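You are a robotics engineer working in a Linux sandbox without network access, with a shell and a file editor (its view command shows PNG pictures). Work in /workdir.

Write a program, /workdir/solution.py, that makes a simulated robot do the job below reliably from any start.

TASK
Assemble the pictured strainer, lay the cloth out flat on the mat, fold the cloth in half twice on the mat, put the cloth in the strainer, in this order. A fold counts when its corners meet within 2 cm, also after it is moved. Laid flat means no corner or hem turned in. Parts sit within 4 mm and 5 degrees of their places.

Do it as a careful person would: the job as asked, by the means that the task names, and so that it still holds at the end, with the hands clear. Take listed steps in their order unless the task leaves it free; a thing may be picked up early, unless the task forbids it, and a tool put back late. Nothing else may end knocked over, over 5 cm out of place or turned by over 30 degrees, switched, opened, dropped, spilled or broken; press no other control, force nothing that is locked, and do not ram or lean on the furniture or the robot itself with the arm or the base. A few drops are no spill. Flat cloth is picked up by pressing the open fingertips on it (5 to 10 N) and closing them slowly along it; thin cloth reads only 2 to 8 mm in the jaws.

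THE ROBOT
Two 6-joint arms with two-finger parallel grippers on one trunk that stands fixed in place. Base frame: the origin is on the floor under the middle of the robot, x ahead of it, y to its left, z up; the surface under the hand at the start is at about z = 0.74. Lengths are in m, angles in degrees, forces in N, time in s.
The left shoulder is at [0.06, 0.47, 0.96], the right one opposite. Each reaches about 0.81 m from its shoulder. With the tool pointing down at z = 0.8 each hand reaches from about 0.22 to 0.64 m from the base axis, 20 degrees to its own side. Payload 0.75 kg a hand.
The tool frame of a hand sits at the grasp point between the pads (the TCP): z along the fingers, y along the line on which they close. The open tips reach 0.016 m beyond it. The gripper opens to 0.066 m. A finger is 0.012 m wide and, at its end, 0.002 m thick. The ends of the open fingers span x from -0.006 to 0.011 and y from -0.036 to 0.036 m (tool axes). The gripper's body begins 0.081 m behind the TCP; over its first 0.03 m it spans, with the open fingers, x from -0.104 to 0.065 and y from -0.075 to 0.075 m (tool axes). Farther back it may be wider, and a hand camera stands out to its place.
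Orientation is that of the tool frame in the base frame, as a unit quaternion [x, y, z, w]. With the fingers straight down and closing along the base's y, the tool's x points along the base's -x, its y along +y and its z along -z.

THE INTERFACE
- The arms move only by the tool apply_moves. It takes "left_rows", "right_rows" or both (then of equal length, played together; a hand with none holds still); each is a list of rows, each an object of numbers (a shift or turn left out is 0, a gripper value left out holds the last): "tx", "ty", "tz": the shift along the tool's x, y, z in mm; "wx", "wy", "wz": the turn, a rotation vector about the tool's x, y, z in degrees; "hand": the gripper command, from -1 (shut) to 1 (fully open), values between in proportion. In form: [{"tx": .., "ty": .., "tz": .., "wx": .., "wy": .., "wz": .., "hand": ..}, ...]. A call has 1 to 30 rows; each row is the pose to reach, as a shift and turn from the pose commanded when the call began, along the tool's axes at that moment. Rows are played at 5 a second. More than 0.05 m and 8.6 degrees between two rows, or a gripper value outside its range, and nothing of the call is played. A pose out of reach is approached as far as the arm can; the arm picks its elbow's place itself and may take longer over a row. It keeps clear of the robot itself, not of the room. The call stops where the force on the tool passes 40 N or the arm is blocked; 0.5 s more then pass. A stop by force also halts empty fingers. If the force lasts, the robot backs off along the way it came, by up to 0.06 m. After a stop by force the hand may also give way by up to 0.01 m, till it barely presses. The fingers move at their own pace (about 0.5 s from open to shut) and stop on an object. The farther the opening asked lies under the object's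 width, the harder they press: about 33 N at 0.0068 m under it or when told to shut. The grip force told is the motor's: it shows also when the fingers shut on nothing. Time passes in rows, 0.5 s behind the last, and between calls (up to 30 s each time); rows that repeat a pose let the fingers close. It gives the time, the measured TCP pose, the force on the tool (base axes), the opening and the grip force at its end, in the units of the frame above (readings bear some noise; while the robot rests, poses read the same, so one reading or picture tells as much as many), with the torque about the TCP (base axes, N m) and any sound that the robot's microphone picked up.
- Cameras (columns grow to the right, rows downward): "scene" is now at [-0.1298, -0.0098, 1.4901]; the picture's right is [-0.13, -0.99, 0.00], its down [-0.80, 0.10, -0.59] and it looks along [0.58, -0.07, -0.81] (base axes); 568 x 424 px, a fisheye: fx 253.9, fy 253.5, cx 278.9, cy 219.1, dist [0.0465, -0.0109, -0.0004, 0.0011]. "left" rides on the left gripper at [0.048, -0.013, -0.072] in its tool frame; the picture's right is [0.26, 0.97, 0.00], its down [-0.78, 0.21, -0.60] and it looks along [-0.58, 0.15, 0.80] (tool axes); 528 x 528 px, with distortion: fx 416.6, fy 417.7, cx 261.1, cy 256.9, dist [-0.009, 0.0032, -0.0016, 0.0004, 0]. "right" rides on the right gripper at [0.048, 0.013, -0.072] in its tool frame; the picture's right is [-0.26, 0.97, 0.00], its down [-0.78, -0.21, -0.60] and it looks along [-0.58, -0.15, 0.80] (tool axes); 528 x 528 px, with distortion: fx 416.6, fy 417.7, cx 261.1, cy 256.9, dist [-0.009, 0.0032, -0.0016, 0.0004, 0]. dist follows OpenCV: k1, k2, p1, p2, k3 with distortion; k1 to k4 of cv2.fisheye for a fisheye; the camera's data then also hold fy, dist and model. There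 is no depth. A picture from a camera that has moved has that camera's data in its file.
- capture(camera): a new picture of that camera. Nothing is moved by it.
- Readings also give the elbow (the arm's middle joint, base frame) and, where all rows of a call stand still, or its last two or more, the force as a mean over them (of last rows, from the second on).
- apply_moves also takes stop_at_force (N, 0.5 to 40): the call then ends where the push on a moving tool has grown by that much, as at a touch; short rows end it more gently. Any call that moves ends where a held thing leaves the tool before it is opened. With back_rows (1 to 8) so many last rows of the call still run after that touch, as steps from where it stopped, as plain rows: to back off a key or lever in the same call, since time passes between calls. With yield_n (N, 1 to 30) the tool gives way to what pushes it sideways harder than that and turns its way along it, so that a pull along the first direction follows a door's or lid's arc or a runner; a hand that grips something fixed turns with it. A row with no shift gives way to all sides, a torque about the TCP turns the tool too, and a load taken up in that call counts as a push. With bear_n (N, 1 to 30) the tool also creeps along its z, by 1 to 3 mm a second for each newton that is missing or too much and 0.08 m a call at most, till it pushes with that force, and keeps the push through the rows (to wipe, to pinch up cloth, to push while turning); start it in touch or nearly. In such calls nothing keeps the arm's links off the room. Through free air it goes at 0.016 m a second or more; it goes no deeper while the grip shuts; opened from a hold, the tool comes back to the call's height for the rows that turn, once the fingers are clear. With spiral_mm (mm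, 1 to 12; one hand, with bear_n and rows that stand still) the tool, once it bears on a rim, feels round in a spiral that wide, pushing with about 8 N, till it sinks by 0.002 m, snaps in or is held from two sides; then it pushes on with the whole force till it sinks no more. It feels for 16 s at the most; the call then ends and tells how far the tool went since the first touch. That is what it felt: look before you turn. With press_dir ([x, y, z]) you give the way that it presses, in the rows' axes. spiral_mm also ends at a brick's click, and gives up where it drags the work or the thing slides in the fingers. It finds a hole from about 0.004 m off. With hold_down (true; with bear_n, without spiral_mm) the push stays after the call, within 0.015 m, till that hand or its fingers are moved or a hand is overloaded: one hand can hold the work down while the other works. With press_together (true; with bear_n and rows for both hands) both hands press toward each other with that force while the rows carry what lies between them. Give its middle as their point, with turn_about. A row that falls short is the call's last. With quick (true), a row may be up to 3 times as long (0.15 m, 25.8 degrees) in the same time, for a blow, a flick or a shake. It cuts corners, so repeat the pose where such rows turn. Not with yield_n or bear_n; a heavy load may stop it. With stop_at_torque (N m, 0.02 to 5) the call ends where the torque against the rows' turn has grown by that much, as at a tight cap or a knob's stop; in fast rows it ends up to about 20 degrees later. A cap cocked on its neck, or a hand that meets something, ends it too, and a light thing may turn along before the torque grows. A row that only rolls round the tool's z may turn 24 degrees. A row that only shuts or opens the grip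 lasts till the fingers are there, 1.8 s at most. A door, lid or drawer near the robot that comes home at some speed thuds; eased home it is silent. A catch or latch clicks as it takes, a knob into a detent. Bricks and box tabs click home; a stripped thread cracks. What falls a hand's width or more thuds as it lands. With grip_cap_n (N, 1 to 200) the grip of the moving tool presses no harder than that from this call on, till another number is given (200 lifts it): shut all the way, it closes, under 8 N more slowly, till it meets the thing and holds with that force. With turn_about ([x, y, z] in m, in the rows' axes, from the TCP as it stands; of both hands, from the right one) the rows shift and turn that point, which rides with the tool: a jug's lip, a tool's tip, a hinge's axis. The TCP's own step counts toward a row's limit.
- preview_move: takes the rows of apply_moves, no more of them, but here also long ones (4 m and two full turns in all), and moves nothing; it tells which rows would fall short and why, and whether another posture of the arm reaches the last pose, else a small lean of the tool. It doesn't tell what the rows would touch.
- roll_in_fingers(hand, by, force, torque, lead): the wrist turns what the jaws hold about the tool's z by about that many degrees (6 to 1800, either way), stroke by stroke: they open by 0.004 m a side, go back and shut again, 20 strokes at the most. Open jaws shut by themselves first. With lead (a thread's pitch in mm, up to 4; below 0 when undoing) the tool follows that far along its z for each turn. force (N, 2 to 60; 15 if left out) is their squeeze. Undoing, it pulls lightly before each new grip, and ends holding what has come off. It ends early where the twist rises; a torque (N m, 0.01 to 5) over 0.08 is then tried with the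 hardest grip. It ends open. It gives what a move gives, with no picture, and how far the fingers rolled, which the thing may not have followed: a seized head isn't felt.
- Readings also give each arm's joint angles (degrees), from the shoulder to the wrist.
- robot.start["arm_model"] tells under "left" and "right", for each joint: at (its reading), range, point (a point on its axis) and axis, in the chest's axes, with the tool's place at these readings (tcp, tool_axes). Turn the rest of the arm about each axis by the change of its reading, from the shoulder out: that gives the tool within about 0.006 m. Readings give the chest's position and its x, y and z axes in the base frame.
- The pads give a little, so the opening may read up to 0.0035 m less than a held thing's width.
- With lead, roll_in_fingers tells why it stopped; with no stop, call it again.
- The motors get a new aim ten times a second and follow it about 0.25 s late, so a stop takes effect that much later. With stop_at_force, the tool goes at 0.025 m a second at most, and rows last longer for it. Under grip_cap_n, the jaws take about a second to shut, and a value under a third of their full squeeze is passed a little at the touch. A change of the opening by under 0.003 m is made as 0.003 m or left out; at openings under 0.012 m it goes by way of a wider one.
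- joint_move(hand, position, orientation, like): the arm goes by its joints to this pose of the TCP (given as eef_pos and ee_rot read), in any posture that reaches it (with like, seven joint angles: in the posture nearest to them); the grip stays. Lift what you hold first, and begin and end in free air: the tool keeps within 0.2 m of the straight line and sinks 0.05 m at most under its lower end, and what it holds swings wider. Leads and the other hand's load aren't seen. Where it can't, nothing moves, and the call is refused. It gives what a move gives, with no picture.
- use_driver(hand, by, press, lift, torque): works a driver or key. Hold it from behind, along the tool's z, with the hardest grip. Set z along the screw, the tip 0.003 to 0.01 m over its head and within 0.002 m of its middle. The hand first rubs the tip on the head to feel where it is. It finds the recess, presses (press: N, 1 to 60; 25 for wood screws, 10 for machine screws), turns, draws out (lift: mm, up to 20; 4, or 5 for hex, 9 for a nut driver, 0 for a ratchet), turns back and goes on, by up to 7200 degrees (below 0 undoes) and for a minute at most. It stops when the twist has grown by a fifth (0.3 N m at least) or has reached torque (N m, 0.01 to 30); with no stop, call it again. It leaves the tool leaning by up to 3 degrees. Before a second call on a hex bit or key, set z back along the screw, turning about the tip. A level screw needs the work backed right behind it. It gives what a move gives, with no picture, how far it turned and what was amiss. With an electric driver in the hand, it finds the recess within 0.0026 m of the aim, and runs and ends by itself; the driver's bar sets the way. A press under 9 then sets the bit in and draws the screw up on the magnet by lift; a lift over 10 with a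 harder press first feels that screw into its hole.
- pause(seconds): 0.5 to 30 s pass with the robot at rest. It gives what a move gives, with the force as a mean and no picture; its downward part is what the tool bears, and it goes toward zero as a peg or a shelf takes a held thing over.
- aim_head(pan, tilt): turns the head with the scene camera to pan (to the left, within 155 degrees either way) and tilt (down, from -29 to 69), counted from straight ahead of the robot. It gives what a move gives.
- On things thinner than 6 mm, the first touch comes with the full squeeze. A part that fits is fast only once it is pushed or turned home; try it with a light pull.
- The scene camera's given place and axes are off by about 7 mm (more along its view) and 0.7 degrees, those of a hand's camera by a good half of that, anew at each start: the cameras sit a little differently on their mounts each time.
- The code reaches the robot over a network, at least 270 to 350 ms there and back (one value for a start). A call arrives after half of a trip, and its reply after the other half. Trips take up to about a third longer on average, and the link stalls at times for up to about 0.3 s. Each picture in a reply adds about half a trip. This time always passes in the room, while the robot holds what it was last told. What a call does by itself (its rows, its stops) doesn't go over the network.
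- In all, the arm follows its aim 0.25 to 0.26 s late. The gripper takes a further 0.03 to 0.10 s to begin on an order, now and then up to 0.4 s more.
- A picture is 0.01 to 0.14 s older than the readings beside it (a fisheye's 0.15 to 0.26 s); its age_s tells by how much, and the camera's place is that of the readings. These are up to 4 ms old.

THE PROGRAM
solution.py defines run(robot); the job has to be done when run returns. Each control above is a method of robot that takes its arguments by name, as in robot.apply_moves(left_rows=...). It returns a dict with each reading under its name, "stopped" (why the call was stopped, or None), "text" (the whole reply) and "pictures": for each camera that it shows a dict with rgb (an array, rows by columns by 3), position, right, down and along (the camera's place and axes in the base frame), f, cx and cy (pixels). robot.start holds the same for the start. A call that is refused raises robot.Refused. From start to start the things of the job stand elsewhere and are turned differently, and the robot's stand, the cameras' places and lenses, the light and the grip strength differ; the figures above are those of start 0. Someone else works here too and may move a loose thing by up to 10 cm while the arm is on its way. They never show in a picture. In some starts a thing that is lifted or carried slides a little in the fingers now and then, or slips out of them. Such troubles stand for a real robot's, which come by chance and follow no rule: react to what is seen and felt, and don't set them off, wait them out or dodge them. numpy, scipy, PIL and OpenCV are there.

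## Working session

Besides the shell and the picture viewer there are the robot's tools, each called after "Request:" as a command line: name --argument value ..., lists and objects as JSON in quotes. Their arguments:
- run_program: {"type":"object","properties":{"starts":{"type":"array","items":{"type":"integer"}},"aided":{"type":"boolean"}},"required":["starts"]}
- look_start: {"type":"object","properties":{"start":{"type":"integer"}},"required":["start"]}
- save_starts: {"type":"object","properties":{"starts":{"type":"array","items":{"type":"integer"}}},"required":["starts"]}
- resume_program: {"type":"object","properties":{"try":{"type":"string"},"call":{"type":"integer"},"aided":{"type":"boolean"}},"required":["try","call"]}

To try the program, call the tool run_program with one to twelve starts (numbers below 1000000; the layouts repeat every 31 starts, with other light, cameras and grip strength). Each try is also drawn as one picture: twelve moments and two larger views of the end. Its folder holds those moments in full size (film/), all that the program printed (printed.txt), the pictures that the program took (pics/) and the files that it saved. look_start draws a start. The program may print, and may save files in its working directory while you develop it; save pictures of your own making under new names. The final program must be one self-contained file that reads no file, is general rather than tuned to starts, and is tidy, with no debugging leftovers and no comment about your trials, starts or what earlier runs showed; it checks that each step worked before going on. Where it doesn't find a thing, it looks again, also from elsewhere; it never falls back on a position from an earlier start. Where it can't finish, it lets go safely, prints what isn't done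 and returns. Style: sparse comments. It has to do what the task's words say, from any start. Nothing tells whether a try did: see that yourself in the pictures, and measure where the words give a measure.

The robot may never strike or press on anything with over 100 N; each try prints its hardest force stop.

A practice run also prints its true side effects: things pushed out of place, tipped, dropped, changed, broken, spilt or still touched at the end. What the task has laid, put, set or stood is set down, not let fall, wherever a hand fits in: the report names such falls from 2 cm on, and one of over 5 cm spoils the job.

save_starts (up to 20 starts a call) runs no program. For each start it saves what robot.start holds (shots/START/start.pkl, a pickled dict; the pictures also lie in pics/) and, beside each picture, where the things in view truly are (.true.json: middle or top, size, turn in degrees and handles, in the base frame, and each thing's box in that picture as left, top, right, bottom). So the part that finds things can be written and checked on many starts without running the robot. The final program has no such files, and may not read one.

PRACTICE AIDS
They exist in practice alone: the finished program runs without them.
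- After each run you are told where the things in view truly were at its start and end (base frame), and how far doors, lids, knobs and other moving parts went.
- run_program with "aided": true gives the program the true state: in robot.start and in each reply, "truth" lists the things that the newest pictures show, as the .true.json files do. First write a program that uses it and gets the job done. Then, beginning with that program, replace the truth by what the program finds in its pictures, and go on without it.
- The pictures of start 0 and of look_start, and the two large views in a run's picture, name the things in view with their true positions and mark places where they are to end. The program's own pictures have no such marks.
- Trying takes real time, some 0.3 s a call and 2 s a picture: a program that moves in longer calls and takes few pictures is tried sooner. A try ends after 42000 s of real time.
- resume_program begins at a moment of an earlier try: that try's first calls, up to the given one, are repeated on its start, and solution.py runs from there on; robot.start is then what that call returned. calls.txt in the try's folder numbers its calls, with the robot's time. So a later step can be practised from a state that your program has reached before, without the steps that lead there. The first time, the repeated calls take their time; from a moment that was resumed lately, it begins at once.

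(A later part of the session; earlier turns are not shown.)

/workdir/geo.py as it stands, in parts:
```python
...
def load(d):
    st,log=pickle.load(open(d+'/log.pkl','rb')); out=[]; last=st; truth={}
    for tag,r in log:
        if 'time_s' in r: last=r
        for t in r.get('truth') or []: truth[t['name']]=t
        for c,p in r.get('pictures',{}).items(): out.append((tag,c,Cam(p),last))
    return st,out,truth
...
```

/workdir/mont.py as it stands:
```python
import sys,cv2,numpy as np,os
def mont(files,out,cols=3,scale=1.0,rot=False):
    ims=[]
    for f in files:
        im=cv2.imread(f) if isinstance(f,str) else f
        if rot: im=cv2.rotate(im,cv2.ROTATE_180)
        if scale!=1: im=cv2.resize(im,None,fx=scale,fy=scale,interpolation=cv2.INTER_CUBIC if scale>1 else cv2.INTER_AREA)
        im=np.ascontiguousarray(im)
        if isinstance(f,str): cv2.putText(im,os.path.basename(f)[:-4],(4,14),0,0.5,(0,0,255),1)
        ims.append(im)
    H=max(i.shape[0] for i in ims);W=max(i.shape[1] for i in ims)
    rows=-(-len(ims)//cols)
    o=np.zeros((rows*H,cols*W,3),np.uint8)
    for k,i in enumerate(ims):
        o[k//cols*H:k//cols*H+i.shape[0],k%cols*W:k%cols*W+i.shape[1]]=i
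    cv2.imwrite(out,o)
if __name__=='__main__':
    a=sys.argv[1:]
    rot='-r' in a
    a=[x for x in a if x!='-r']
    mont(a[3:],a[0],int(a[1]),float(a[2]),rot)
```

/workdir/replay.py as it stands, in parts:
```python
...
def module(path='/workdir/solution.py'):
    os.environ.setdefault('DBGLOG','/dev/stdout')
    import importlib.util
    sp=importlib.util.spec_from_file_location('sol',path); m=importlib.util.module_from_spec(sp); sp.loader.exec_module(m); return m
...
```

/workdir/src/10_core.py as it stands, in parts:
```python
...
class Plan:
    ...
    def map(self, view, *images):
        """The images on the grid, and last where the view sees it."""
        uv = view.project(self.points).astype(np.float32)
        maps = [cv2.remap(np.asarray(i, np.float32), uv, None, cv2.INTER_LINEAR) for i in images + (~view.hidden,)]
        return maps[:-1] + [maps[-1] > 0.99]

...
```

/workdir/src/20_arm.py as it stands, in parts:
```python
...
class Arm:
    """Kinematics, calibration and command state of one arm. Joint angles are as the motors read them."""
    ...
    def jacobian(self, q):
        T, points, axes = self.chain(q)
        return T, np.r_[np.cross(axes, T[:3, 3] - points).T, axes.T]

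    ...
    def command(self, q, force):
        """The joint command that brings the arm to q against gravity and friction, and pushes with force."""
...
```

```bash
cd /workdir && for s in 7 10; do echo == $s; grep -v -e calib -e errors runs/008_start$s/dbg.txt | cut -c1-170 | tail -n +2 | head -62; done; ls -l --time-style=full-iso runs/008_start*/film.png | cut -c40-
```

```text
== 7
[44 86s p19] dish 0.8502704 1.0 [ 0.3939 -0.378   0.74  ] -0.0182 [{'name': 'stoneware dish', 'centre': [0.398, -0.375, 0.765], 'size': [0.24, 0.24, 0.05], 'yaw': -90.0, 
[48 97s p21] rail 0.99928254 0.9391 [ 0.5535 -0.4388  0.74  ] -1.7159
[48 97s p21] rail 0.9952359 0.9746 [ 0.6491 -0.2939  0.74  ] -7.9454
[48 97s p21] rail 0.98732847 0.7732 [ 0.5995 -0.3731  0.74  ] -0.0854
[48 97s p21] true rails [([0.557, -0.435, 0.757], -92.0), ([0.603, -0.37, 0.757], -90.0), ([0.653, -0.29, 0.757], -98.0)]
[51 108s p22] rail again 0.9792 [-0.3 -0.4 -0.   0.   0.   0. ]
[51 108s p22] grasp [ 0.5532 -0.4391  0.7635] [ 0.  0. -1.] 0.028
[55 113s p22] at grasp [ 0.2 -1.3  0.1 -0.1  0.1  0.2] 0.028 0.028
[56 114s p22] gripped 0.0151 22.8 [ 0.4 -1.1  0.3 -0.1  0.   0.2]
[62 123s p24] side dish 2 0.3623 [-0.4  0.7  0.   0.  -0.  -0.1]
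[62 123s p24] held 0.8723 [-0.1  0.4  0.9  0.  -2.8 -0.3]
[64 126s p24] stop 0.019 [ 0.5  0.3 18.9  0.2 -0.1  0.1]
[68 131s p24] stop 0.011 [ 0.1  0.5 11.1  0.  -0.2 -0.1]
[69 133s p24] eased [-0.7  1.1  1.7  0.1 -0.1 -0.2]
[76 141s p26] side dish 2 0.6024 [ 0.1  0.2  0.  -0.  -0.   0.1]
[76 141s p26] inspect 0.3429 [-2.7 -1.4  1.3  0.3 18.1 -0. ] 0.009
[81 151s p28] dish 0.7317572 0.4286 [ 0.4755 -0.3782  0.74  ] -0.0323 [{'name': 'stoneware dish', 'centre': [0.398, -0.375, 0.765], 'size': [0.24, 0.24, 0.05], 'yaw': -90
[85 162s p30] rail 0.993778 0.9741 [ 0.6491 -0.2939  0.74  ] -7.9605
[85 162s p30] rail 0.9515016 0.7246 [ 0.5989 -0.3733  0.74  ] -0.2315
[85 162s p30] rail 0.74206495 0.0308 [ 0.446  -0.6823  0.74  ] -90.2772
[85 162s p30] rail 0.68398696 0.075 [ 0.7538 -0.7086  0.74  ] -90.0963
[85 162s p30] rail 0.564667 0.0317 [ 0.4794 -0.2202  0.74  ] -90.7214
[85 162s p30] rail 0.52860904 0.1515 [ 0.902  -0.5158  0.74  ] -15.1324
[85 162s p30] true rails [([0.325, -0.374, 0.794], -90.0), ([0.603, -0.37, 0.757], -90.0), ([0.653, -0.29, 0.757], -98.0)]
[88 172s p31] rail again 1.0 [ 4.2 -0.9  0.  -0.   0.  -1.7]
[88 172s p31] grasp [ 0.6031 -0.3742  0.7635] [ 0.  0. -1.] 0.028
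[94 180s p31] at grasp [-0.  -0.2  0.5  0.1 -0.  -0.3] 0.028 0.028
[95 181s p31] gripped 0.0152 22.5 [ 0.1  0.7  0.6 -0.  -0.1 -0.1]
[101 190s p33] side dish 2 0.0233 [-10.    1.4  -0.    0.    0.   -0.7]
[101 190s p33] held 0.9078 [ 0.4  1.4 -0.4  0.2 -2.3  0.7]
[104 194s p33] stop 0.019 [ 0.4 -0.5 19.4  0.2 -0.  -0.3]
[106 196s p33] stop 0.011 [-0.1 -0.3 11.6  0.2 -0.1 -0.2]
[107 198s p33] eased [-1.  -0.6  6.2 -0.1  0.1  0.5]
[108 200s p33] eased [ 1.4 -0.9  6.1  0.2 -0.3  0.1]
[109 204s p33] eased [ 3.6 -0.1  4.8  0.1 -0.8 -0.1]
[115 210s p35] side dish 2 0.0238 [-9.1  1.7 -0.   0.   0.  -0.5]
[115 210s p35] held 0.9216 [ 0.1 -0.5  2.1  0.1 -1.5 -0.6]
[120 216s p35] stop 0.019 [-0.1  0.3 18.7 -0.   0.   0.1]
[122 218s p35] stop 0.011 [-0.3 -0.4 10.3  0.1  0.2  0.1]
[123 220s p35] eased [ 0.4 -1.7  6.3 -0.1 -0.1 -0. ]
[124 222s p35] eased [ 2.3 -0.8  5.4  0.1 -0.5 -0.2]
[125 226s p35] eased [ 2.5 -0.6  3.5 -0.1 -0.4 -0.6]
[131 232s p37] side dish 2 0.0238 [-8.7  1.4  0.  -0.   0.  -0.2]
[131 232s p37] held 0.9111 [ 0.2  1.4  4.2  0.2 -2.5  0.3]
[136 238s p37] stop 0.019 [-1.1 -0.9 18.9 -0.   0.1  0.1]
[141 244s p37] stop 0.011 [ 0.9 -0.9 12.1  0.1 -0.2  0.1]
[142 245s p37] eased [-0.5  0.1  2.6  0.1  0.2  0.2]
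[143 248s p37] eased [ 0.3  0.3  2.4 -0.1 -0.  -0.1]
[144 252s p37] eased [-0.7  1.7 -1.7 -0.   0.2 -0.5]
[151 259s p39] side dish 2 0.0303 [-7.   1.7  0.  -0.   0.   0.1]
[151 259s p39] inspect 0.3016 [-5.4  2.8  3.8  1.7 -9.5 -1.2] 0.0137
[156 269s p41] dish 0.6047659 0.3333 [ 0.4494 -0.3781  0.74  ] -0.0414 [{'name': 'stoneware dish', 'centre': [0.398, -0.375, 0.765], 'size': [0.24, 0.24, 0.05], 'yaw': -9
[161 276s p43] dish 0.60610396 0.3645 [ 0.4494 -0.3781  0.74  ] -0.0164 [{'name': 'stoneware dish', 'centre': [0.398, -0.375, 0.765], 'size': [0.24, 0.24, 0.05], 'yaw': -
[162 279s p43] FAILED the dish was not found Traceback (most recent call last):
  File "solution.py", line 1303, in run
    assemble(rig, mat)
    ~~~~~~~~^^^^^^^^^^
  File "solution.py", line 1194, in assemble
    work.place_rail(seat)
    ~~~~~~~~~~~~~~~^^^^^^
  File "solution.py", line 1079, in place_rail
    self.survey()
== 10
[44 86s p19] dish 0.8242666 1.0 [ 0.3975 -0.377   0.74  ] 0.0603 [{'name': 'stoneware dish', 'centre': [0.398, -0.375, 0.765], 'size': [0.24, 0.24, 0.05], 'yaw': -90.0, '
[48 96s p21] rail 0.99950755 0.9694 [ 0.6263 -0.405   0.74  ] 9.2447
[48 96s p21] rail 0.9972604 1.0 [ 0.7177 -0.4137  0.74  ] -2.9499
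[48 96s p21] rail 0.9749121 0.9388 [ 0.5523 -0.3803  0.74  ] 1.1697
[48 96s p21] true rails [([0.553, -0.378, 0.757], -89.0), ([0.626, -0.403, 0.757], -81.0), ([0.718, -0.412, 0.757], 87.0)]
[51 107s p22] rail again 1.0 [-0.3  0.8 -0.   0.   0.   0.1]
[51 107s p22] grasp [ 0.553  -0.3794  0.7634] [-0.1391 -0.003  -0.9903] 0.0301
[54 112s p22] at grasp [ 0.9 -0.   0.4  0.  -0.1  0.1] 0.0301 0.0301
[55 113s p22] gripped 0.015 25.4 [ 0.6 -0.  -0.2 -0.  -0.   0.1]
[56 115s p22] STOPPED stopped in row 3 (right hand): the held thing left the tool; the commanded pose is now the measured one
[64 126s p24] side dish 2 0.4889 [-0.3  0.3  0.   0.  -0.   0.1]
[64 126s p24] inspect 0.0 [0. 0. 0. 0. 0. 0.] 0.0
[70 138s p26] dish 0.83101505 1.0 [ 0.3976 -0.3769  0.74  ] 0.0323 [{'name': 'stoneware dish', 'centre': [0.398, -0.375, 0.765], 'size': [0.24, 0.24, 0.05], 'yaw': -90.0,
[74 148s p28] rail 0.99957484 0.9804 [ 0.6263 -0.405   0.74  ] 9.2899
[74 148s p28] rail 0.9970606 0.9887 [ 0.7177 -0.4138  0.74  ] -2.9184
[74 148s p28] rail 0.98745644 0.9263 [ 0.5425 -0.3824  0.74  ] -0.7777
[74 148s p28] true rails [([0.543, -0.38, 0.757], -91.0), ([0.626, -0.403, 0.757], -81.0), ([0.718, -0.412, 0.757], 87.0)]
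[77 159s p29] rail again 0.6226 [ 3.4  1.   0.  -0.   0.  -1.5]
[77 159s p29] grasp [ 0.5479 -0.3815  0.7632] [-0.2754  0.0107 -0.9613] 0.0318
[82 166s p29] at grasp [ 0.1 -1.  -0.1 -0.1  0.1 -0.3] 0.0318 0.0318
[83 167s p29] gripped 0.015 25.0 [-0.4 -0.5 -1.3  0.   0.1 -0.2]
[89 177s p31] side dish 2 0.2533 [-0.2  0.3  0.   0.  -0.   0.1]
[89 177s p31] held 0.8571 [ 1.4 -1.8  0.6 -0.1 -4.8  0.8]
[94 183s p31] stop 0.019 [ 0.5  1.1 19.7  0.   0.  -0.2]
[99 188s p31] stop 0.011 [-1.5 -0.9 10.7 -0.2  0.4  0.2]
[100 190s p31] eased [-1.  -0.8  3.3 -0.2  0.3  0.2]
[101 192s p31] eased [-0.6 -0.4  0.  -0.1  0.2 -0.2]
[108 200s p33] side dish 2 0.4444 [ 0.2 -0.4  0.  -0.  -0.  -0. ]
[108 200s p33] inspect 0.9167 [-1.5 -0.7  2.8 -0.9  9.7 -0.5] 0.0067
[111 204s p34] rail again 1.0 [-2.7  0.5  1.2  0.   3.9 -0.2]
[111 204s p34] grasp [ 0.3221 -0.3771  0.8011] [ 0.  0. -1.] 0.028
[113 208s p34] at grasp [-1.2  0.5 -0.2 -0.   0.3 -0. ] 0.028 0.028
[114 209s p34] gripped 0.015 24.6 [-1.1  0.2 -0.9 -0.1  0.4 -0. ]
[120 216s p36] side dish 2 0.2632 [-0.   0.3  0.   0.  -0.   0. ]
[120 216s p36] held 0.8364 [ 0.3  0.2  2.1 -1.2 -0.5 -0.2]
[122 220s p36] stop 0.019 [ 0.3 -0.  19.1 -0.1  0.1 -0.1]
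[123 221s p36] stop 0.011 [ 0.5 -0.2 10.9  0.1  0.  -0. ]
[124 223s p36] eased [ 0.1 -0.7  0.5  0.1  0.3 -0.2]
[131 231s p38] side dish 2 0.4333 [-0.1  0.3  0.   0.  -0.   0. ]
[131 231s p38] inspect 0.9559 [-1.  -1.6  2.6  1.1 10.   0.1] 0.0083
[134 235s p39] rail again 1.0 [-2.8  0.3  1.4 -0.1  4.  -0.2]
[134 235s p39] grasp [ 0.3226 -0.3782  0.8009] [ 0.  0. -1.] 0.028
[137 240s p39] at grasp [-0.3  0.9 -0.4  0.2  0.1  0. ] 0.028 0.028
[138 241s p39] gripped 0.015 25.2 [-0.8  0.3 -1.2  0.1  0.2 -0. ]
[144 249s p41] side dish 2 0.2162 [-0.1 -0.6  0.   0.  -0.  -0.1]
[144 249s p41] held 0.8421 [ 0.5 -0.9  0.9  0.9 -0.8  0.8]
[145 251s p41] stop 0.019 [ 0.1  0.1 19.   0.   0.1  0.1]
[146 252s p41] stop 0.011 [-0.1  0.5 11.  -0.  -0.   0.1]
[147 253s p41] eased [-0.2  0.8  3.1  0.1 -0.1  0.3]
[148 256s p41] eased [-0.7 -0.  -0.6 -0.1  0.2  0.1]
[155 264s p43] side dish 2 0.4333 [ 0.1 -0.4  0.  -0.  -0.  -0. ]
[155 264s p43] inspect 0.9054 [-1.3  0.2  2.8 -0.9 10.  -0.3] 0.007
[158 268s p44] rail again 1.0 [-2.8  0.4  1.2 -0.   3.9 -0.2]
[158 268s p44] grasp [ 0.3224 -0.3763  0.801 ] [ 0.  0. -1.] 0.028
[161 273s p44] at grasp [-0.2 -0.5 -0.   0.   0.  -0.1] 0.028 0.028
[162 274s p44] gripped 0.015 24.6 [-0.6 -1.2 -0.9 -0.1 -0.1 -0.2]
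[168 281s p46] side dish 2 0.2632 [-0.2 -0.   0.  -0.  -0.  -0.1]
[168 281s p46] held 0.8909 [ 0.6 -0.3  1.9 -0.6 -1.  -0.1]
[172 287s p46] stop 0.019 [ 0.1 -0.2 19.2 -0.3  0.   0.2]
[174 289s p46] stop 0.011 [-0.2  0.1 10.3  0.1 -0.1 -0.1]
[175 291s p46] eased [0.  0.2 2.8 0.2 0.1 0. ]
[176 293s p46] eased [-0.5 -0.1 -0.9 -0.  -0.1  0. ]
1-01 00:00:00.000000000 +0000 runs/008_start0/film.png
1-01 00:00:00.000000000 +0000 runs/008_start1/film.png
1-01 00:00:00.000000000 +0000 runs/008_start10/film.png
1-01 00:00:00.000000000 +0000 runs/008_start11/film.png
1-01 00:00:00.000000000 +0000 runs/008_start2/film.png
1-01 00:00:00.000000000 +0000 runs/008_start3/film.png
1-01 00:00:00.000000000 +0000 runs/008_start4/film.png
1-01 00:00:00.000000000 +0000 runs/008_start5/film.png
1-01 00:00:00.000000000 +0000 runs/008_start6/film.png
1-01 00:00:00.000000000 +0000 runs/008_start7/film.png
1-01 00:00:00.000000000 +0000 runs/008_start8/film.png
1-01 00:00:00.000000000 +0000 runs/008_start9/film.png
```

```bash
cd /workdir && python3 replay.py runs/008_start10 draw > /tmp/o.txt; ls draw | tr '\n' ' '; tail -32 /tmp/o.txt | cut -c1-200
```

```text
fit_001_019.png fit_002_019.png fit_002_020.png fit_002_021.png fit_003_019.png fit_003_020.png fit_003_021.png fit_004_019.png fit_004_020.png fit_004_021.png fit_005_022.png fit_006_023.png fit_006_024.png fit_007_023.png fit_007_024.png fit_008_026.png fit_009_026.png fit_009_027.png fit_009_028.png fit_010_026.png fit_010_027.png fit_010_028.png fit_011_026.png fit_011_027.png fit_011_028.png fit_012_029.png fit_013_030.png fit_013_031.png fit_014_030.png fit_014_031.png fit_015_032.png fit_015_033.png fit_016_032.png fit_016_033.png fit_017_034.png fit_018_035.png fit_018_036.png fit_019_035.png fit_019_036.png fit_020_037.png fit_020_038.png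 fit_021_037.png fit_021_038.png fit_022_039.png fit_023_040.png fit_023_041.png fit_024_040.png fit_024_041.png fit_025_042.png fit_025_043.png fit_026_042.png fit_026_043.png fit_027_044.png fit_028_045.png fit_028_046.png fit_029_045.png fit_029_046.png fit_030_047.png fit_030_048.png fit_031_047.png fit_031_048.png fit_032_049.png fit_033_050.png fit_033_051.png fit_034_050.png fit_034_051.png fit_035_052.png fit_035_053.png fit_036_052.png fit_036_053.png fit_037_054.png fit_038_055.png fit_038_056.png fit_039_055.png fit_039_056.png fit_040_058.png fit_041_060.png rails_021.png rails_028.png [201 325s p51] stop 0.011 [ 0.3  0.1 11.1  0.2 -0.   0.1]
[202 326s p51] eased [-0.4 -1.4  3.4 -0.3  0.2 -0. ]
[203 329s p51] eased [-0.1 -1.1 -0.9 -0.1  0.1  0.2]
[210 337s p53] side dish 2 0.4889 [-0.1  0.1  0.   0.  -0.  -0. ]
[210 337s p53] inspect 0.9896 [ 1.4 -0.8 -1.   0.2 -2.8  0.2] 0.0028
[213 343s p54] rail again 1.0 [-0.8  0.8 -0.   0.   0.  -0.1]
[213 343s p54] grasp [ 0.6255 -0.4041  0.7635] [ 0.  0. -1.] 0.028
[219 351s p54] at grasp [-0.1  0.   0.2 -0.1  0.2  0.2] 0.028 0.028
[220 352s p54] gripped 0.015 24.8 [ 0.1 -0.2  0.3 -0.1  0.2  0.2]
[222 355s p54] STOPPED stopped in row 1 (right hand): the held thing left the tool; the commanded pose is now the measured one
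[229 364s p56] side dish 2 0.5922 [ 0.9 -0.1 -0.   0.  -0.  -0.2]
[229 364s p56] inspect 0.0 [-2.   0.  -0.8  0.2 -0.7 -0.7] 0.0043
[235 375s p58] dish 0.7289168 0.32 [ 0.4516 -0.3771  0.74  ] 0.3657 [{'name': 'stoneware dish', 'centre': [0.398, -0.375, 0.765], 'size': [0.24, 0.24, 0.05], 'yaw': -90.0, 'tilt': 0, 'foot_top_z': [0.
[240 382s p60] dish 0.73403776 0.3529 [ 0.4516 -0.3766  0.74  ] 0.3437 [{'name': 'stoneware dish', 'centre': [0.398, -0.375, 0.765], 'size': [0.24, 0.24, 0.05], 'yaw': -90.0, 'tilt': 0, 'foot_top_z': 
[241 385s p60] FAILED the dish was not found Traceback (most recent call last):
  File "/workdir/solution.py", line 1303, in run
    assemble(rig, mat)
    ~~~~~~~~^^^^^^^^^^
  File "/workdir/solution.py", line 1194, in assemble
    work.place_rail(seat)
    ~~~~~~~~~~~~~~~^^^^^^
  File "/workdir/solution.py", line 1079, in place_rail
    self.survey()
    ~~~~~~~~~~~^^
  File "/workdir/solution.py", line 1040, in survey
    self.dish, views = find_dish(rig)
                       ~~~~~~~~~^^^^^
  File "/workdir/solution.py", line 846, in find_dish
    raise Failed('the dish was not found')
sol.Failed: the dish was not found

[242 385s p61] cpu 13.4248
```

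```bash
cd /workdir && python3 mont.py v/a.png 3 0.7 -r draw/fit_014_03{0,1}.png draw/fit_016_03{2,3}.png draw/fit_017_034.png draw/fit_013_031.png
```

```text
(no output)
```

View /workdir/v/a.png

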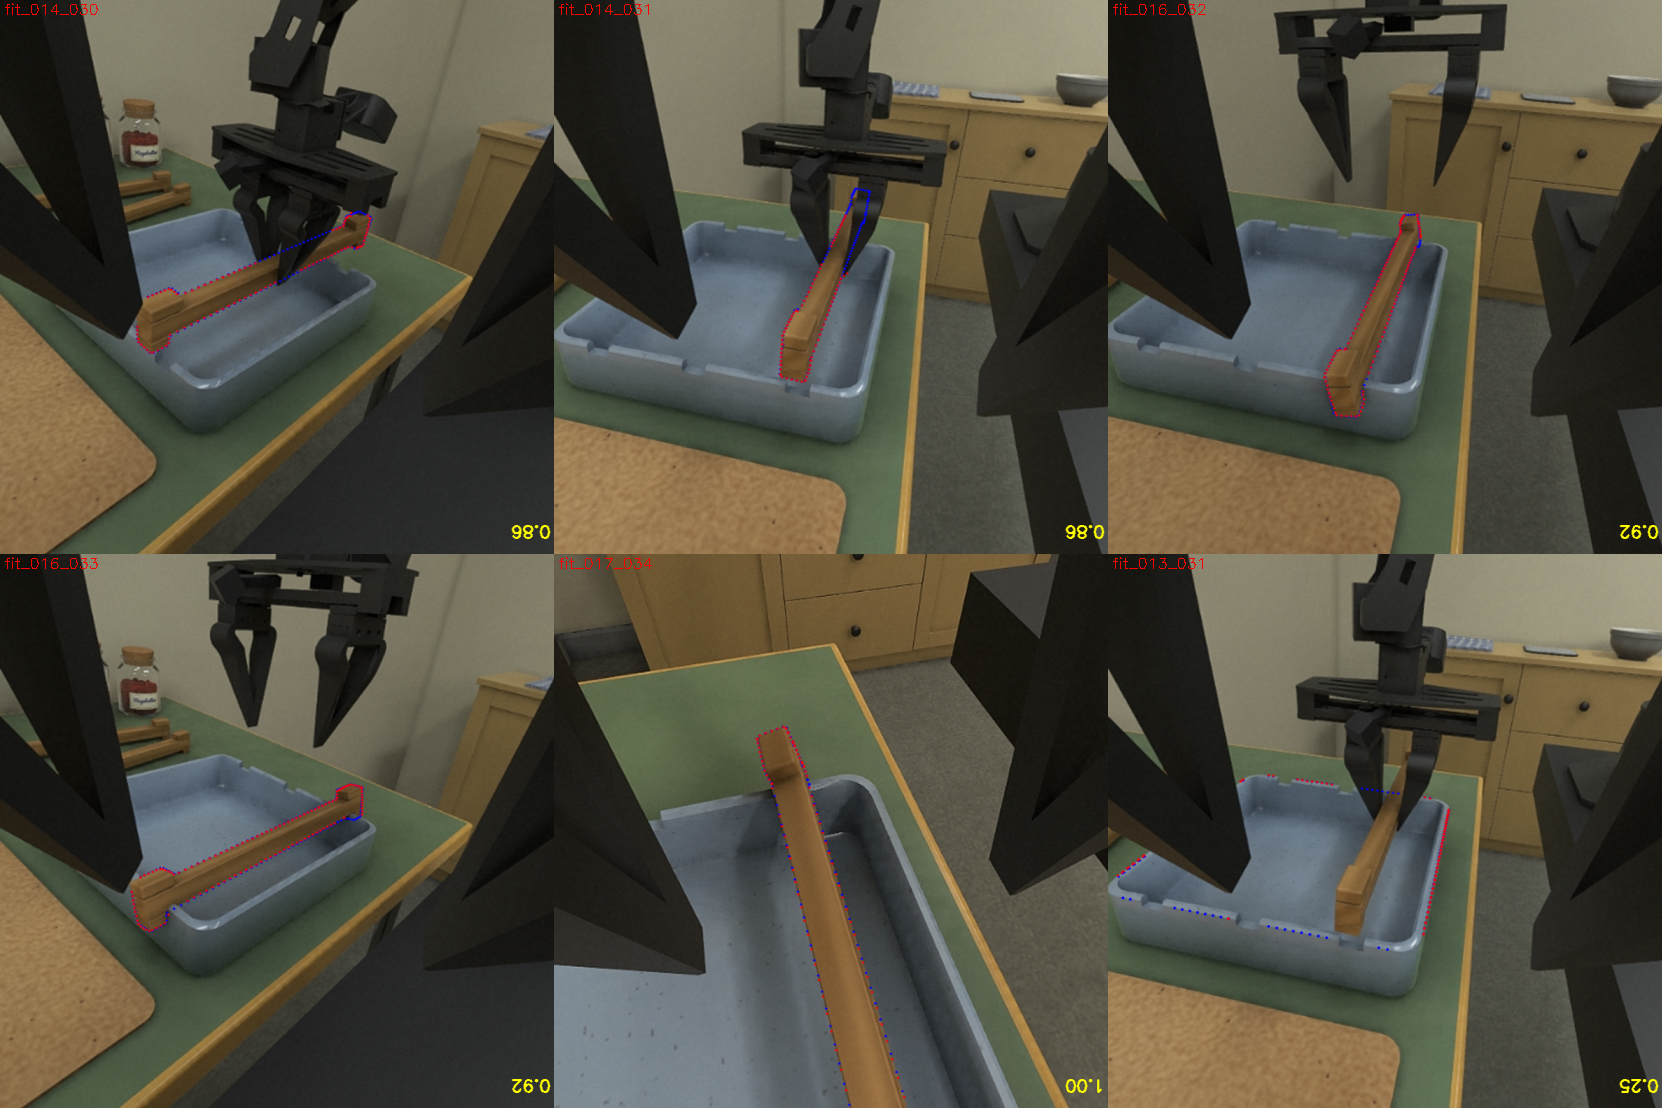

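```bash
cd /workdir && cat > calls.py <<'E'
import pickle,numpy as np,sys
np.set_printoptions(suppress=True,precision=1,linewidth=200)
start,calls,notes=pickle.load(open(f'runs/{sys.argv[1]}/log.pkl','rb'))
a,b=int(sys.argv[2]),int(sys.argv[3]); arms=sys.argv[4:] or ['right']
N={(n,k['arm']):k for t,n,k in notes if t=='play'}
for i,(name,k,r) in enumerate([c for c in calls if not isinstance(c[2],str)],1):
    if a<=i<=b:
        for arm in arms:
            if name=='apply_moves' and arm+'_rows' in k:
                p=N.get((i,arm))
                print(i,arm[0],round(r['time_s'],1),len(k[arm+'_rows']),'T',p and p['T'][:3,3]*1000,'-G',p and (p['T']-p['G'])[:3,3]*1000,'w',r[arm+'_width'],r[arm+'_grasp_force'],'F',r[arm+'_ft_force'],r['stopped'] or '')
E
python3 calls.py 008_start10 83 104; python3 calls.py 008_start10 114 126;  python3 calls.py 008_start7 56 72; for s in 0 1 2 3 4 5 6 8 9 11; do echo == $s; grep -e eased -e inspect -e STOP -e SOUND runs/008_start$s/dbg.txt | cut -c1-100 | awk '{$1="";$2="";$3="";print}' | head -16 | tr '\n' ';' | tr -s ' '; echo; done
```

```text
83 r 167.2 1 T [ 547.5 -382.   761.9] -G [-0.4 -0.5 -1.3] w 0.015 25.0 F [2.8, -0.4, 5.6] 
84 r 168.7 3 T [ 546.9 -380.9  830.4] -G [-1.   0.6 -4.8] w 0.015 24.6 F [0.2, -0.5, -1.5] 
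85 r 171.4 8 T [ 324.  -377.7  830.2] -G [ 1.4 -0.3  0.1] w 0.015 25.5 F [1.7, 0.2, -1.3] 
90 r 178.5 2 T [ 322.8 -375.3  813.5] -G [-0.   0.2 -1. ] w 0.015 24.8 F [-2.4, -0.2, 0.5] 
91 r 179.6 1 T [ 323.4 -375.1  815. ] -G [0.6 0.4 0.5] w 0.015 24.6 F [-0.6, 0.5, -1.9] 
92 r 180.7 1 T [ 323.7 -376.5  815.2] -G [ 0.9 -1.   0.6] w 0.015 25.0 F [3.0, 0.9, -2.9] 
93 r 181.7 1 T [ 322.3 -375.2  813.8] -G [-0.5  0.4 -0.8] w 0.015 25.1 F [-0.4, -0.5, 0.2] 
94 r 182.9 1 T [ 323.3 -374.4  815.2] -G [0.5 1.1 0.7] w 0.015 24.3 F [1.1, -0.1, -3.3] 
95 r 184.1 2 T [ 320.7 -375.6  805.7] -G [-2.1 -0.1 -0.9] w 0.015 24.8 F [-0.8, 0.3, 1.3] 
96 r 185.2 1 T [ 322.7 -376.4  805.8] -G [-0.1 -0.9 -0.8] w 0.015 25.1 F [-1.8, 0.6, 0.7] 
97 r 186.2 1 T [ 324.1 -375.   807.3] -G [1.3 0.5 0.7] w 0.015 24.6 F [0.2, -0.4, -3.4] 
98 r 187.3 1 T [ 324.  -375.   807.8] -G [1.2 0.5 1.3] w 0.015 25.3 F [2.0, 0.1, -2.4] 
99 r 188.3 1 T [ 321.3 -376.4  806.3] -G [-1.5 -0.9 -0.3] w 0.015 25.3 F [0.2, -0.5, 0.4] 
100 r 190.0 4 T [ 321.8 -376.4  798.9] -G [-0.9 -0.8  3.3] w 0.0154 24.6 F [-1.7, -1.7, 16.4] 
101 r 192.4 8 T [ 322.2 -375.9  795.6] -G [-0.6 -0.4  0. ] w 0.015 24.9 F [-1.9, -1.2, 4.5] 
102 r 193.5 1 T [ 321.7 -375.7  794.8] -G [-1.1 -0.2 -0.7] w 0.0301 0.1 F [-0.4, 0.4, 0.2] 
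103 r 195.0 3 T [ 326.5 -375.2  835.7] -G [0.3 0.5 0.3] w 0.0301 0.1 F [0.0, 0.1, -1.6] 
104 r 196.4 3 T [ 325.9 -376.6  906. ] -G [-0.3 -1.   0.6] w 0.0661 0.0 F [0.6, 0.0, -1.4] 
114 r 209.1 1 T [ 320.9 -376.9  800.2] -G [-1.1  0.2 -0.9] w 0.015 24.6 F [0.0, -0.5, 0.4] 
115 r 210.4 2 T [ 323.  -376.1  835.2] -G [0.9 1.  0.2] w 0.015 24.9 F [-0.3, 0.2, -2.0] 
116 r 211.4 1 T [ 322.6 -376.2  830.5] -G [ 0.   0.9 -0.1] w 0.015 25.2 F [-0.6, 0.1, 0.2] 
121 r 218.5 3 T [ 322.  -376.6  813.3] -G [-0.5  0.8 -0.2] w 0.015 24.8 F [1.1, 0.7, 0.9] 
122 r 219.7 1 T [ 322.8 -377.5  813.6] -G [ 0.3 -0.   0.1] w 0.015 25.3 F [2.1, 0.7, -1.3] 
123 r 220.9 2 T [ 323.  -377.7  805.5] -G [ 0.5 -0.2 -0.1] w 0.015 24.9 F [0.6, 0.1, 0.3] 
124 r 222.6 4 T [ 322.6 -378.2  795.1] -G [ 0.1 -0.7  0.5] w 0.015 24.7 F [-0.8, 0.2, 8.3] 
125 r 224.1 1 T [ 322.  -378.6  793.9] -G [-0.5 -1.1 -0.7] w 0.0301 0.0 F [0.2, -0.7, 0.9] 
126 r 225.6 3 T [ 323.8 -378.4  834.9] -G [0.9 0.5 0.3] w 0.0301 0.0 F [-0.7, 0.4, -2.1] 
56 r 114.5 1 T [ 553.6 -440.3  763.8] -G [ 0.4 -1.1  0.3] w 0.0151 22.8 F [0.8, -1.1, 2.5] 
57 r 115.9 3 T [ 551.  -439.   832.9] -G [-2.2  0.2 -2.6] w 0.0151 23.2 F [0.3, 0.4, -2.1] 
58 r 118.5 9 T [ 321.7 -377.7  832.4] -G [2.9 1.4 0.6] w 0.0151 23.1 F [3.0, -0.2, -1.7] 
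63 r 125.5 3 T [ 319.2 -378.4  814.2] -G [-0.5  0.3 -1.7] w 0.0151 23.2 F [-0.8, 0.9, -0.5] 
64 r 126.5 1 T [ 320.2 -378.4  815.7] -G [ 0.5  0.3 -0.1] w 0.0151 23.4 F [-0.1, 0.5, -2.6] 
65 r 127.9 2 T [ 318.7 -379.7  808.7] -G [-1.  -1.   0.9] w 0.0151 23.3 F [1.0, 0.2, 0.7] 
66 r 129.0 1 T [ 319.8 -378.9  807.9] -G [ 0.1 -0.2  0.1] w 0.0151 22.9 F [-1.2, -0.9, 0.7] 
67 r 130.0 1 T [ 321.1 -378.5  809.1] -G [1.4 0.2 1.3] w 0.0151 22.6 F [1.6, -1.2, -2.7] 
68 r 131.1 1 T [ 319.8 -378.2  807.9] -G [0.1 0.5 0.1] w 0.0151 23.3 F [0.1, -0.9, 0.4] 
69 r 132.8 4 T [ 319.  -377.6  798.6] -G [-0.6  1.1  1.7] w 0.0154 22.4 F [-1.1, -1.4, 16.4] 
70 r 134.4 1 T [ 317.5 -378.   795.1] -G [-2.2  0.7 -1.8] w 0.0303 0.0 F [0.6, 0.2, 0.8] 
71 r 135.8 3 T [ 321.3 -378.1  835.9] -G [-0.3  0.6 -0.9] w 0.0303 0.1 F [0.1, 1.0, -1.9] 
72 r 137.3 3 T [ 321.5 -378.4  908.4] -G [-0.1  0.2  1.6] w 0.066 0.1 F [-0.5, 0.5, -1.5] 
== 0
 eased [ 0.4 -0.3 4.6 -0.1 -0.1 0.2]; eased [ 0.6 -0.2 4.4 0.2 -0.4 -0.2]; eased [ 0.6 -0.6 0.4 0. -0.2 -0.2]; inspect 0.9692 [ 1.4 -1.2 -0.8 0. -2.4 -0.3] 0.0027; eased [ 0.9 0.1 4.8 0. -0.3 0.5]; eased [ 1.9 0. 4.7 0. -0.7 0.3]; eased [ 2.3 0.2 4.5 -0. -0.5 0.4]; eased [-0.3 -1. 6.5 0.1 0.2 0.1]; eased [ 0.2 -1.9 0.2 -0.3 -0.1 -0.4]; inspect 0.9194 [ 0.4 -0.8 0. 0.1 -2.4 -0.1] 0.0017;
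== 1
 eased [ 0. 0.7 1. 0.1 0. -0.3]; inspect 0.9701 [ 0.4 1.4 -0. 0.3 -2.7 0.2] 0.0023; eased [ 0.1 -0.9 0.4 -0. -0.1 0.1]; inspect 0.9825 [ 0.6 -0.2 -0.6 0.1 -2.8 0.1] 0.0016; eased [ 0.1 0.1 2.9 0.1 -0.3 -0.2]; eased [ 0.5 0.2 -0.4 0.1 -0.1 -0.3]; inspect 1.0 [ 1.1 0.2 -0.7 0.2 -2.7 -0.1] 0.0017; STOPPED stopped in row 4 (right hand): the held thing left the tool; the commanded po; inspect 0.0486 [-5.2 2.4 -2.6 0.5 -0. -0.2] 0.0071; eased [-0.5 -0.3 5.4 -0.2 0.2 -0.2]; eased [ 1.1 1.5 5.3 0.2 -0.2 -0.4]; eased [ 1.9 2.4 4.7 0.4 -0.3 -0.4]; eased [ 0.2 0.6 4.3 0.2 -0. -0.1]; eased [ 0.5 0.9 4.1 0. -0.1 -0.1]; eased [ 1.3 1.9 3.5 0.5 -0.4 -0.2]; eased [-0.6 -0.8 5.3 -0.1 0.1 0.2];
== 2
 eased [-0.5 -0.9 4.7 -0.3 0.1 -0.1]; eased [ 0.4 -0.5 4.2 0.1 -0.1 -0.3]; eased [-0.2 -0.8 0.4 0. 0. -0.3]; inspect 1.0 [ 0.1 -0.2 0.6 -0. -2.5 -0.1] 0.0019; eased [ 0.1 -0.3 4.7 0.2 -0.2 -0.1]; eased [-0. -1.5 0.6 -0.2 0.1 -0.2]; inspect 1.0 [ 0.1 -1. 0.7 0.1 -2.4 0.2] 0.0023; eased [ 0.1 0. 3.9 -0.1 -0.3 0. ]; eased [ 0.6 0.1 0.3 -0.1 -0.2 -0. ]; inspect 0.971 [ 0.4 0.3 0.3 0.1 -2.5 -0.2] 0.0017; eased [-0.4 -0.7 0.5 -0.1 -0. -0.4]; inspect 0.9511 [-0.3 -1.1 0.4 -0.1 0.2 -0.1] 0.0014;
== 3
 eased [ 0.6 -0.2 0.3 0. 0. -0.2]; inspect 1.0 [ 1.1 0.1 -0.5 0.1 -2.8 -0.1] 0.0016; eased [-0.4 0.2 6.9 0. -0.2 -0.1]; eased [-0.3 -0.5 -0. -0. -0.3 -0.1]; inspect 0.8986 [ 0.2 -0.4 -0.3 -0.1 -2.8 0.1] 0.0019; eased [ 0.6 -0.7 3.4 -0.1 -0.1 0. ]; eased [ 0.9 -0.3 0.3 -0.1 -0.1 -0.3]; inspect 0.9077 [ 0.2 -0. -0.1 0.1 -2.2 0. ] 0.0013; eased [-0.4 0.2 0.3 -0.3 0.1 0.1]; inspect 0.6497 [-0.6 1. 0.1 0. 0.2 -0. ] 0.0013;
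== 4
 eased [-0.5 -0.6 3.8 -0. -0.1 -0.1]; eased [ 0.5 -0.1 3.6 0.1 -0.2 -0.2]; eased [ 1.6 0.3 3.3 -0.1 0. -0.4]; eased [-0.2 0.3 3.1 -0.1 -0.1 -0. ]; eased [ 0.4 0.8 2.7 -0.2 -0.2 -0.1]; eased [ 0.4 1. 2.4 -0.3 -0.3 -0.3]; eased [ 0.1 -1.1 0.1 -0. -0.2 0.4]; inspect 0.971 [ 0.7 -0.7 -0.6 0.3 -2.7 0.3] 0.0024; eased [-0.5 -0.6 6.6 0.1 -0.1 0.2]; eased [-0. -0.8 -0.9 -0.2 0.1 -0.4]; inspect 0.9859 [ 0.5 -0.4 -0.9 0.2 -2.4 0.2] 0.002; eased [ 0.3 -0.3 3.8 -0.2 -0.2 -0. ]; eased [ 0.5 0.1 0.4 -0.1 -0.4 0. ]; inspect 0.9846 [ 1. -0.6 -0.8 0.3 -2.3 -0.1] 0.0021; eased [-0.5 -0.3 1.1 0.1 -0.3 -0.3]; inspect 0.8339 [-0.7 -2.9 2.9 -1.9 -0.1 -0.3] 0.0076;
== 5
 eased [-0.7 -0.8 3.3 -0. 0.1 -0.1]; eased [ 0.4 -0.5 -1.1 -0. -0.1 -0.1]; inspect 1.0 [ 1.5 0.3 -1.5 0.1 -2.4 0.1] 0.0028; eased [-1.2 0. 5.7 0. -0.2 -0. ]; eased [-0. -0.5 0.5 -0.2 -0.1 0. ]; inspect 0.9275 [ 0.8 -0.4 -1.4 0.1 -2.5 0.1] 0.0023; eased [-0.4 -0.2 5.4 0.1 -0.2 0.3]; eased [ 0.8 -0.7 -1. 0. 0.1 0.1]; inspect 0.9091 [ 0.3 0.1 -0.6 0.2 -2.4 0.1] 0.0019; eased [-1.1 -1.3 1.5 -0.1 0.2 0. ]; inspect 0.7235 [ 0.9 -1.1 -0.8 0.1 -0.1 0.1] 0.002;
== 6
 eased [-1.2 -0.2 4.3 -0.1 0.1 0.1]; eased [ 0.3 -0.5 -0.9 -0.1 0. -0.2]; inspect 0.9851 [ 0.8 -0.1 -0.7 0.1 -2.7 0. ] 0.0015; eased [-0.2 -0.2 6.5 -0. 0. 0.2]; eased [ 0.7 -0.2 -0.6 0.1 0.2 -0.3]; inspect 0.9091 [ 0.8 1. -0.7 0. -2.4 -0.1] 0.0019; eased [ 0.3 -0.8 4. -0.1 -0.2 -0. ]; eased [ 0.3 -0.7 0.4 -0. -0.2 -0.1]; inspect 0.8906 [ 1. -1.7 -1.2 0.1 -2.3 -0.3] 0.0028; eased [-0. -0.9 2.5 -0. 0. -0.5]; eased [ 0.6 -0.5 2.1 0.2 -0.2 -0.1]; eased [ 0.8 -0.4 1.6 0. -0.3 -0.5]; inspect 0.8264 [ 1.3 -0.5 3.6 2. -0. -0.9] 0.0087; eased [ 0.5 1. 2.6 -0. -0.2 0.1]; eased [ 0.9 1.2 2.6 -0. -0.3 0.2]; eased [ 1.2 1.2 2.5 0. -0.5 0. ];
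== 8
 eased [-0.1 -0. 5.1 0.1 -0. 0.1]; eased [ 0.2 -0.6 0.8 0.1 -0.4 -0.1]; inspect 0.9844 [ 1.4 -1.4 -2.1 0.2 -2.2 0.1] 0.0036; eased [ 0.4 -0.8 3.1 -0.2 -0.1 0.4]; eased [ 0.7 -0.7 2.8 -0.1 -0.2 0.1]; eased [ 0.4 -0.9 -0.3 -0.3 -0. -0. ]; inspect 0.9892 [ 1.1 -0.5 -1.5 0.2 -2.5 0.1] 0.0028; eased [-0.5 -0.5 5.7 -0. 0.3 -0.1]; eased [-0.2 -0.9 -1.1 0. 0.3 -0.2]; inspect 0.9194 [ 0.5 -0.3 -1.1 0.2 -2.3 0.2] 0.0022; eased [ 0.6 0.4 3.4 0.1 -0.1 0.4]; eased [ 0.7 -0.4 0.2 -0.1 -0.2 -0.1]; inspect 0.8852 [ 0.6 -0.2 -0.3 0.2 -2.1 -0.1] 0.0014; eased [ 0.1 -0.5 -0.4 -0.2 0.3 0.1]; inspect 0.6514 [ 0.1 -0.7 -0.3 0. -0.2 -0. ] 0.0011;
== 9
 eased [ 0.7 0. 0.2 0.1 -0. 0. ]; inspect 0.983 [ 0.6 1. -1. 0.2 -2.2 0. ] 0.0022; eased [-0.3 -0. 6.6 0.1 -0.1 0.2]; eased [ 0.1 -0.3 -1. -0. -0. 0. ]; inspect 1.0 [ 0.3 0.2 -1. 0.2 -2.6 0.1] 0.0021; eased [ 0.9 -0.3 3.1 -0.3 -0. 0.2]; eased [ 0.9 -0.5 0.5 -0.4 0.1 0. ]; inspect 0.9811 [ 1.1 0.8 -0.9 0.2 -2.4 0.1] 0.0023; eased [ 0.8 0. 0.7 0. -0.2 -0.1]; inspect 0.9007 [ 0.8 0.9 2.8 1.9 -0.1 -0.2] 0.0068; eased [-0.8 -0.8 1.1 -0.3 0.1 0.3]; inspect 0.8869 [-0.4 0.9 3.1 1.8 -0.1 0.1] 0.0069; eased [-0.3 0.3 0.3 -0.3 0.1 0.1]; inspect 0.9338 [-0.1 -0.1 3. -1.8 -0.1 -0.2] 0.0066; eased [ 0.2 -0.6 0.4 0.1 -0. 0. ]; inspect 0.8768 [ 0.2 0.7 4. 2.7 -0.2 -0.1] 0.0095;
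== 11
 eased [-0.5 -1. 4.4 -0.1 -0.1 0.1]; eased [ 0.4 -0.5 0.4 -0.1 -0.2 0. ]; inspect 0.9851 [ 1. -0.8 -0.8 0. -1.8 -0.1] 0.0018; eased [-0.3 -0.5 3.6 -0.1 -0. -0. ]; eased [-0. -0.4 3.6 -0. -0.2 0.1]; eased [ 0.3 -0.8 -0.3 -0. 0.1 -0.1]; inspect 1.0 [ 1. -0.6 -0.6 0. -2.2 0.4] 0.0022; eased [ 0.5 0.1 0.2 -0.1 -0. 0.1]; inspect 1.0 [ 0.4 0.7 -0.2 0.2 -2.7 0. ] 0.0016; STOPPED stopped in row 23 (left hand): the held thing left the tool; the commanded po; eased [-0.3 0.1 4.4 0.2 -0. -0.3]; eased [ 0.4 0.5 5. 0.3 -0.2 -0. ]; eased [ 1. 1.4 4.6 0.4 -0.3 -0.4]; eased [ 0. 0.5 5.8 0.2 -0.1 -0.1]; eased [ 0.5 0.9 5.4 0.5 -0.3 -0.2]; eased [ 2.2 1.5 5.3 0.4 -0.4 -0.9];
```

```bash
cd /workdir && python3 - <<'E'
import pickle,numpy as np
start,calls,notes=pickle.load(open('runs/008_start10/log.pkl','rb'))
for i,(name,k,r) in enumerate(calls,1):
    if 98<=i<=126:
        print(i,name,[(t['centre'],t['tilt']) for t in r.get('truth') or [] if t['name']=='bearer rail' and t['centre'][0]<.4])
print(calls[100][2]['text'])
E
cat > an6.py <<'E'
import pickle,numpy as np,glob,replay
m=replay.module()
X=[];Y=[];G=[]
for d in glob.glob('runs/008_start*'):
    start,calls,notes=pickle.load(open(d+'/log.pkl','rb'))
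    calls=[c for c in calls if not isinstance(c[2],str)]
    arms={n:m.Arm(n,start) for n in('left','right')}
    lost=False
    for t,n,k in notes:
        if t!='play': continue
        r=calls[n-1][2]
        if r['stopped']: break
        a=arms[k['arm']]; T,J=a.jacobian(k['q'])
        w=np.r_[r[a.name+'_ft_force'],r[a.name+'_moment']]
        a.way=np.zeros(6); a.bias=np.zeros(6)
        g=a.command(k['q'],np.zeros(3))-k['q']
        X.append(k['aim']-k['q']);G.append(g);Y.append(-J.T@w)
X,Y,G=map(np.array,(X,Y,G))
for j in range(6):
    A=np.c_[Y[:,j],G[:,j],np.ones(len(X))]
    c=np.linalg.lstsq(A,X[:,j],rcond=None)[0]
    B=np.c_[X[:,j],G[:,j],np.ones(len(X))]; c2=np.linalg.lstsq(B,Y[:,j],rcond=None)[0]
    print(j,'K',1/c[0],c2[0],'sag gain',c[1],'const deg',np.degrees(c[2]),'res deg',np.degrees((A@c-X[:,j]).std()),'x std',np.degrees(X[:,j].std()),'tau std',Y[:,j].std())
E
python3 an6.py
```

```text
98 apply_moves [([0.324, -0.373, 0.804], 3)]
99 apply_moves [([0.321, -0.375, 0.802], 3)]
100 apply_moves [([0.322, -0.375, 0.797], 12)]
101 apply_moves [([0.323, -0.375, 0.795], 10)]
102 apply_moves [([0.323, -0.375, 0.795], 15)]
103 apply_moves [([0.323, -0.375, 0.795], 15)]
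104 apply_moves [([0.323, -0.375, 0.795], 15)]
105 apply_moves [([0.323, -0.375, 0.795], 15)]
106 capture [([0.323, -0.375, 0.795], 15)]
107 apply_moves [([0.323, -0.375, 0.795], 15)]
108 capture [([0.323, -0.375, 0.795], 15)]
109 apply_moves [([0.323, -0.375, 0.795], 15)]
110 apply_moves [([0.323, -0.375, 0.795], 15)]
111 capture [([0.323, -0.375, 0.795], 15)]
112 apply_moves [([0.323, -0.375, 0.795], 15)]
113 apply_moves [([0.323, -0.375, 0.795], 15)]
114 apply_moves [([0.321, -0.375, 0.796], 5)]
115 apply_moves [([0.323, -0.374, 0.832], 4)]
116 apply_moves [([0.323, -0.374, 0.827], 3)]
117 apply_moves [([0.322, -0.374, 0.826], 3)]
118 capture [([0.322, -0.374, 0.826], 3)]
119 apply_moves [([0.322, -0.374, 0.826], 3)]
120 capture [([0.322, -0.374, 0.826], 3)]
121 apply_moves [([0.322, -0.374, 0.81], 4)]
122 apply_moves [([0.323, -0.375, 0.81], 3)]
123 apply_moves [([0.323, -0.375, 0.802], 3)]
124 apply_moves [([0.323, -0.376, 0.795], 7)]
125 apply_moves [([0.324, -0.376, 0.795], 15)]
126 apply_moves [([0.324, -0.376, 0.795], 15)]
time_s: 192.4
left_eef_pos: [0.2801, -0.1128, 0.958]
left_ee_rot: [0.701, 0.682, -0.151, 0.145]
left_ft_force: [2.3, -5.1, -0.1]
left_moment: [0.05, 0.0, 0.03]
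left_width: 0.0661
left_grasp_force: 0.0
left_joint angles: [66.0, 43.1, 0.0, 46.6, 11.2, 68.7, -27.7]
left_elbow: [0.161, 0.243, 1.1379]
right_eef_pos: [0.3225, -0.3729, 0.7955]
right_ee_rot: [0.726, 0.686, -0.018, -0.047]
right_ft_force: [-1.9, -1.2, 4.5]
right_moment: [0.12, -0.04, -0.12]
right_width: 0.015
right_grasp_force: 24.9
right_joint angles: [17.5, 12.4, 0.0, 132.7, 6.4, 39.2, 105.5]
right_elbow: [0.1769, -0.4331, 1.24]
right joints allow a turn about the tool's z of: [70.0, -280.0]
chest position: [0.0003, 0.0001, 0.96]
chest axes: [[1.0, 0.0, 0.0], [0.0, 1.0, 0.0], [0.0, 0.0, 1.0]]
head pan, tilt: [0.0, 45.1]
0 K 204.6733672506783 16.963907827477602 sag gain 0.0 const deg -0.002528463768023017 res deg 0.26335274742646797 x std 0.2749954076422839 tau std 0.2828110851421413
1 K 230.47736455208934 27.650810987716653 sag gain 0.37413266435670134 const deg -0.4901169066081575 res deg 0.7023778318237242 x std 0.7622297758487212 tau std 1.045669793044506
2 K 126.85660856858361 52.915602582022125 sag gain 1.7596140741029653 const deg 0.42276398803517806 res deg 0.5102688256800761 x std 0.7011534713328887 tau std 0.9615905717596889
3 K 414.6039337345111 2.5181773597800583 sag gain 1.456534040638427 const deg -0.007381547562721747 res deg 0.1852048183022197 x std 0.2211184740611836 tau std 0.1069049649815587
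4 K -1062.8108431756698 -11.285935686791076 sag gain 0.6772767055324272 const deg -0.028368594729584452 res deg 0.36047816093569557 x std 0.364713629562119 tau std 0.6929095005405437
5 K 11.50091976122302 3.1245684504919806 sag gain 0.0 const deg -0.0018034937286230308 res deg 0.3241021669511991 x std 0.37977010935642386 tau std 0.03973374091502863
```

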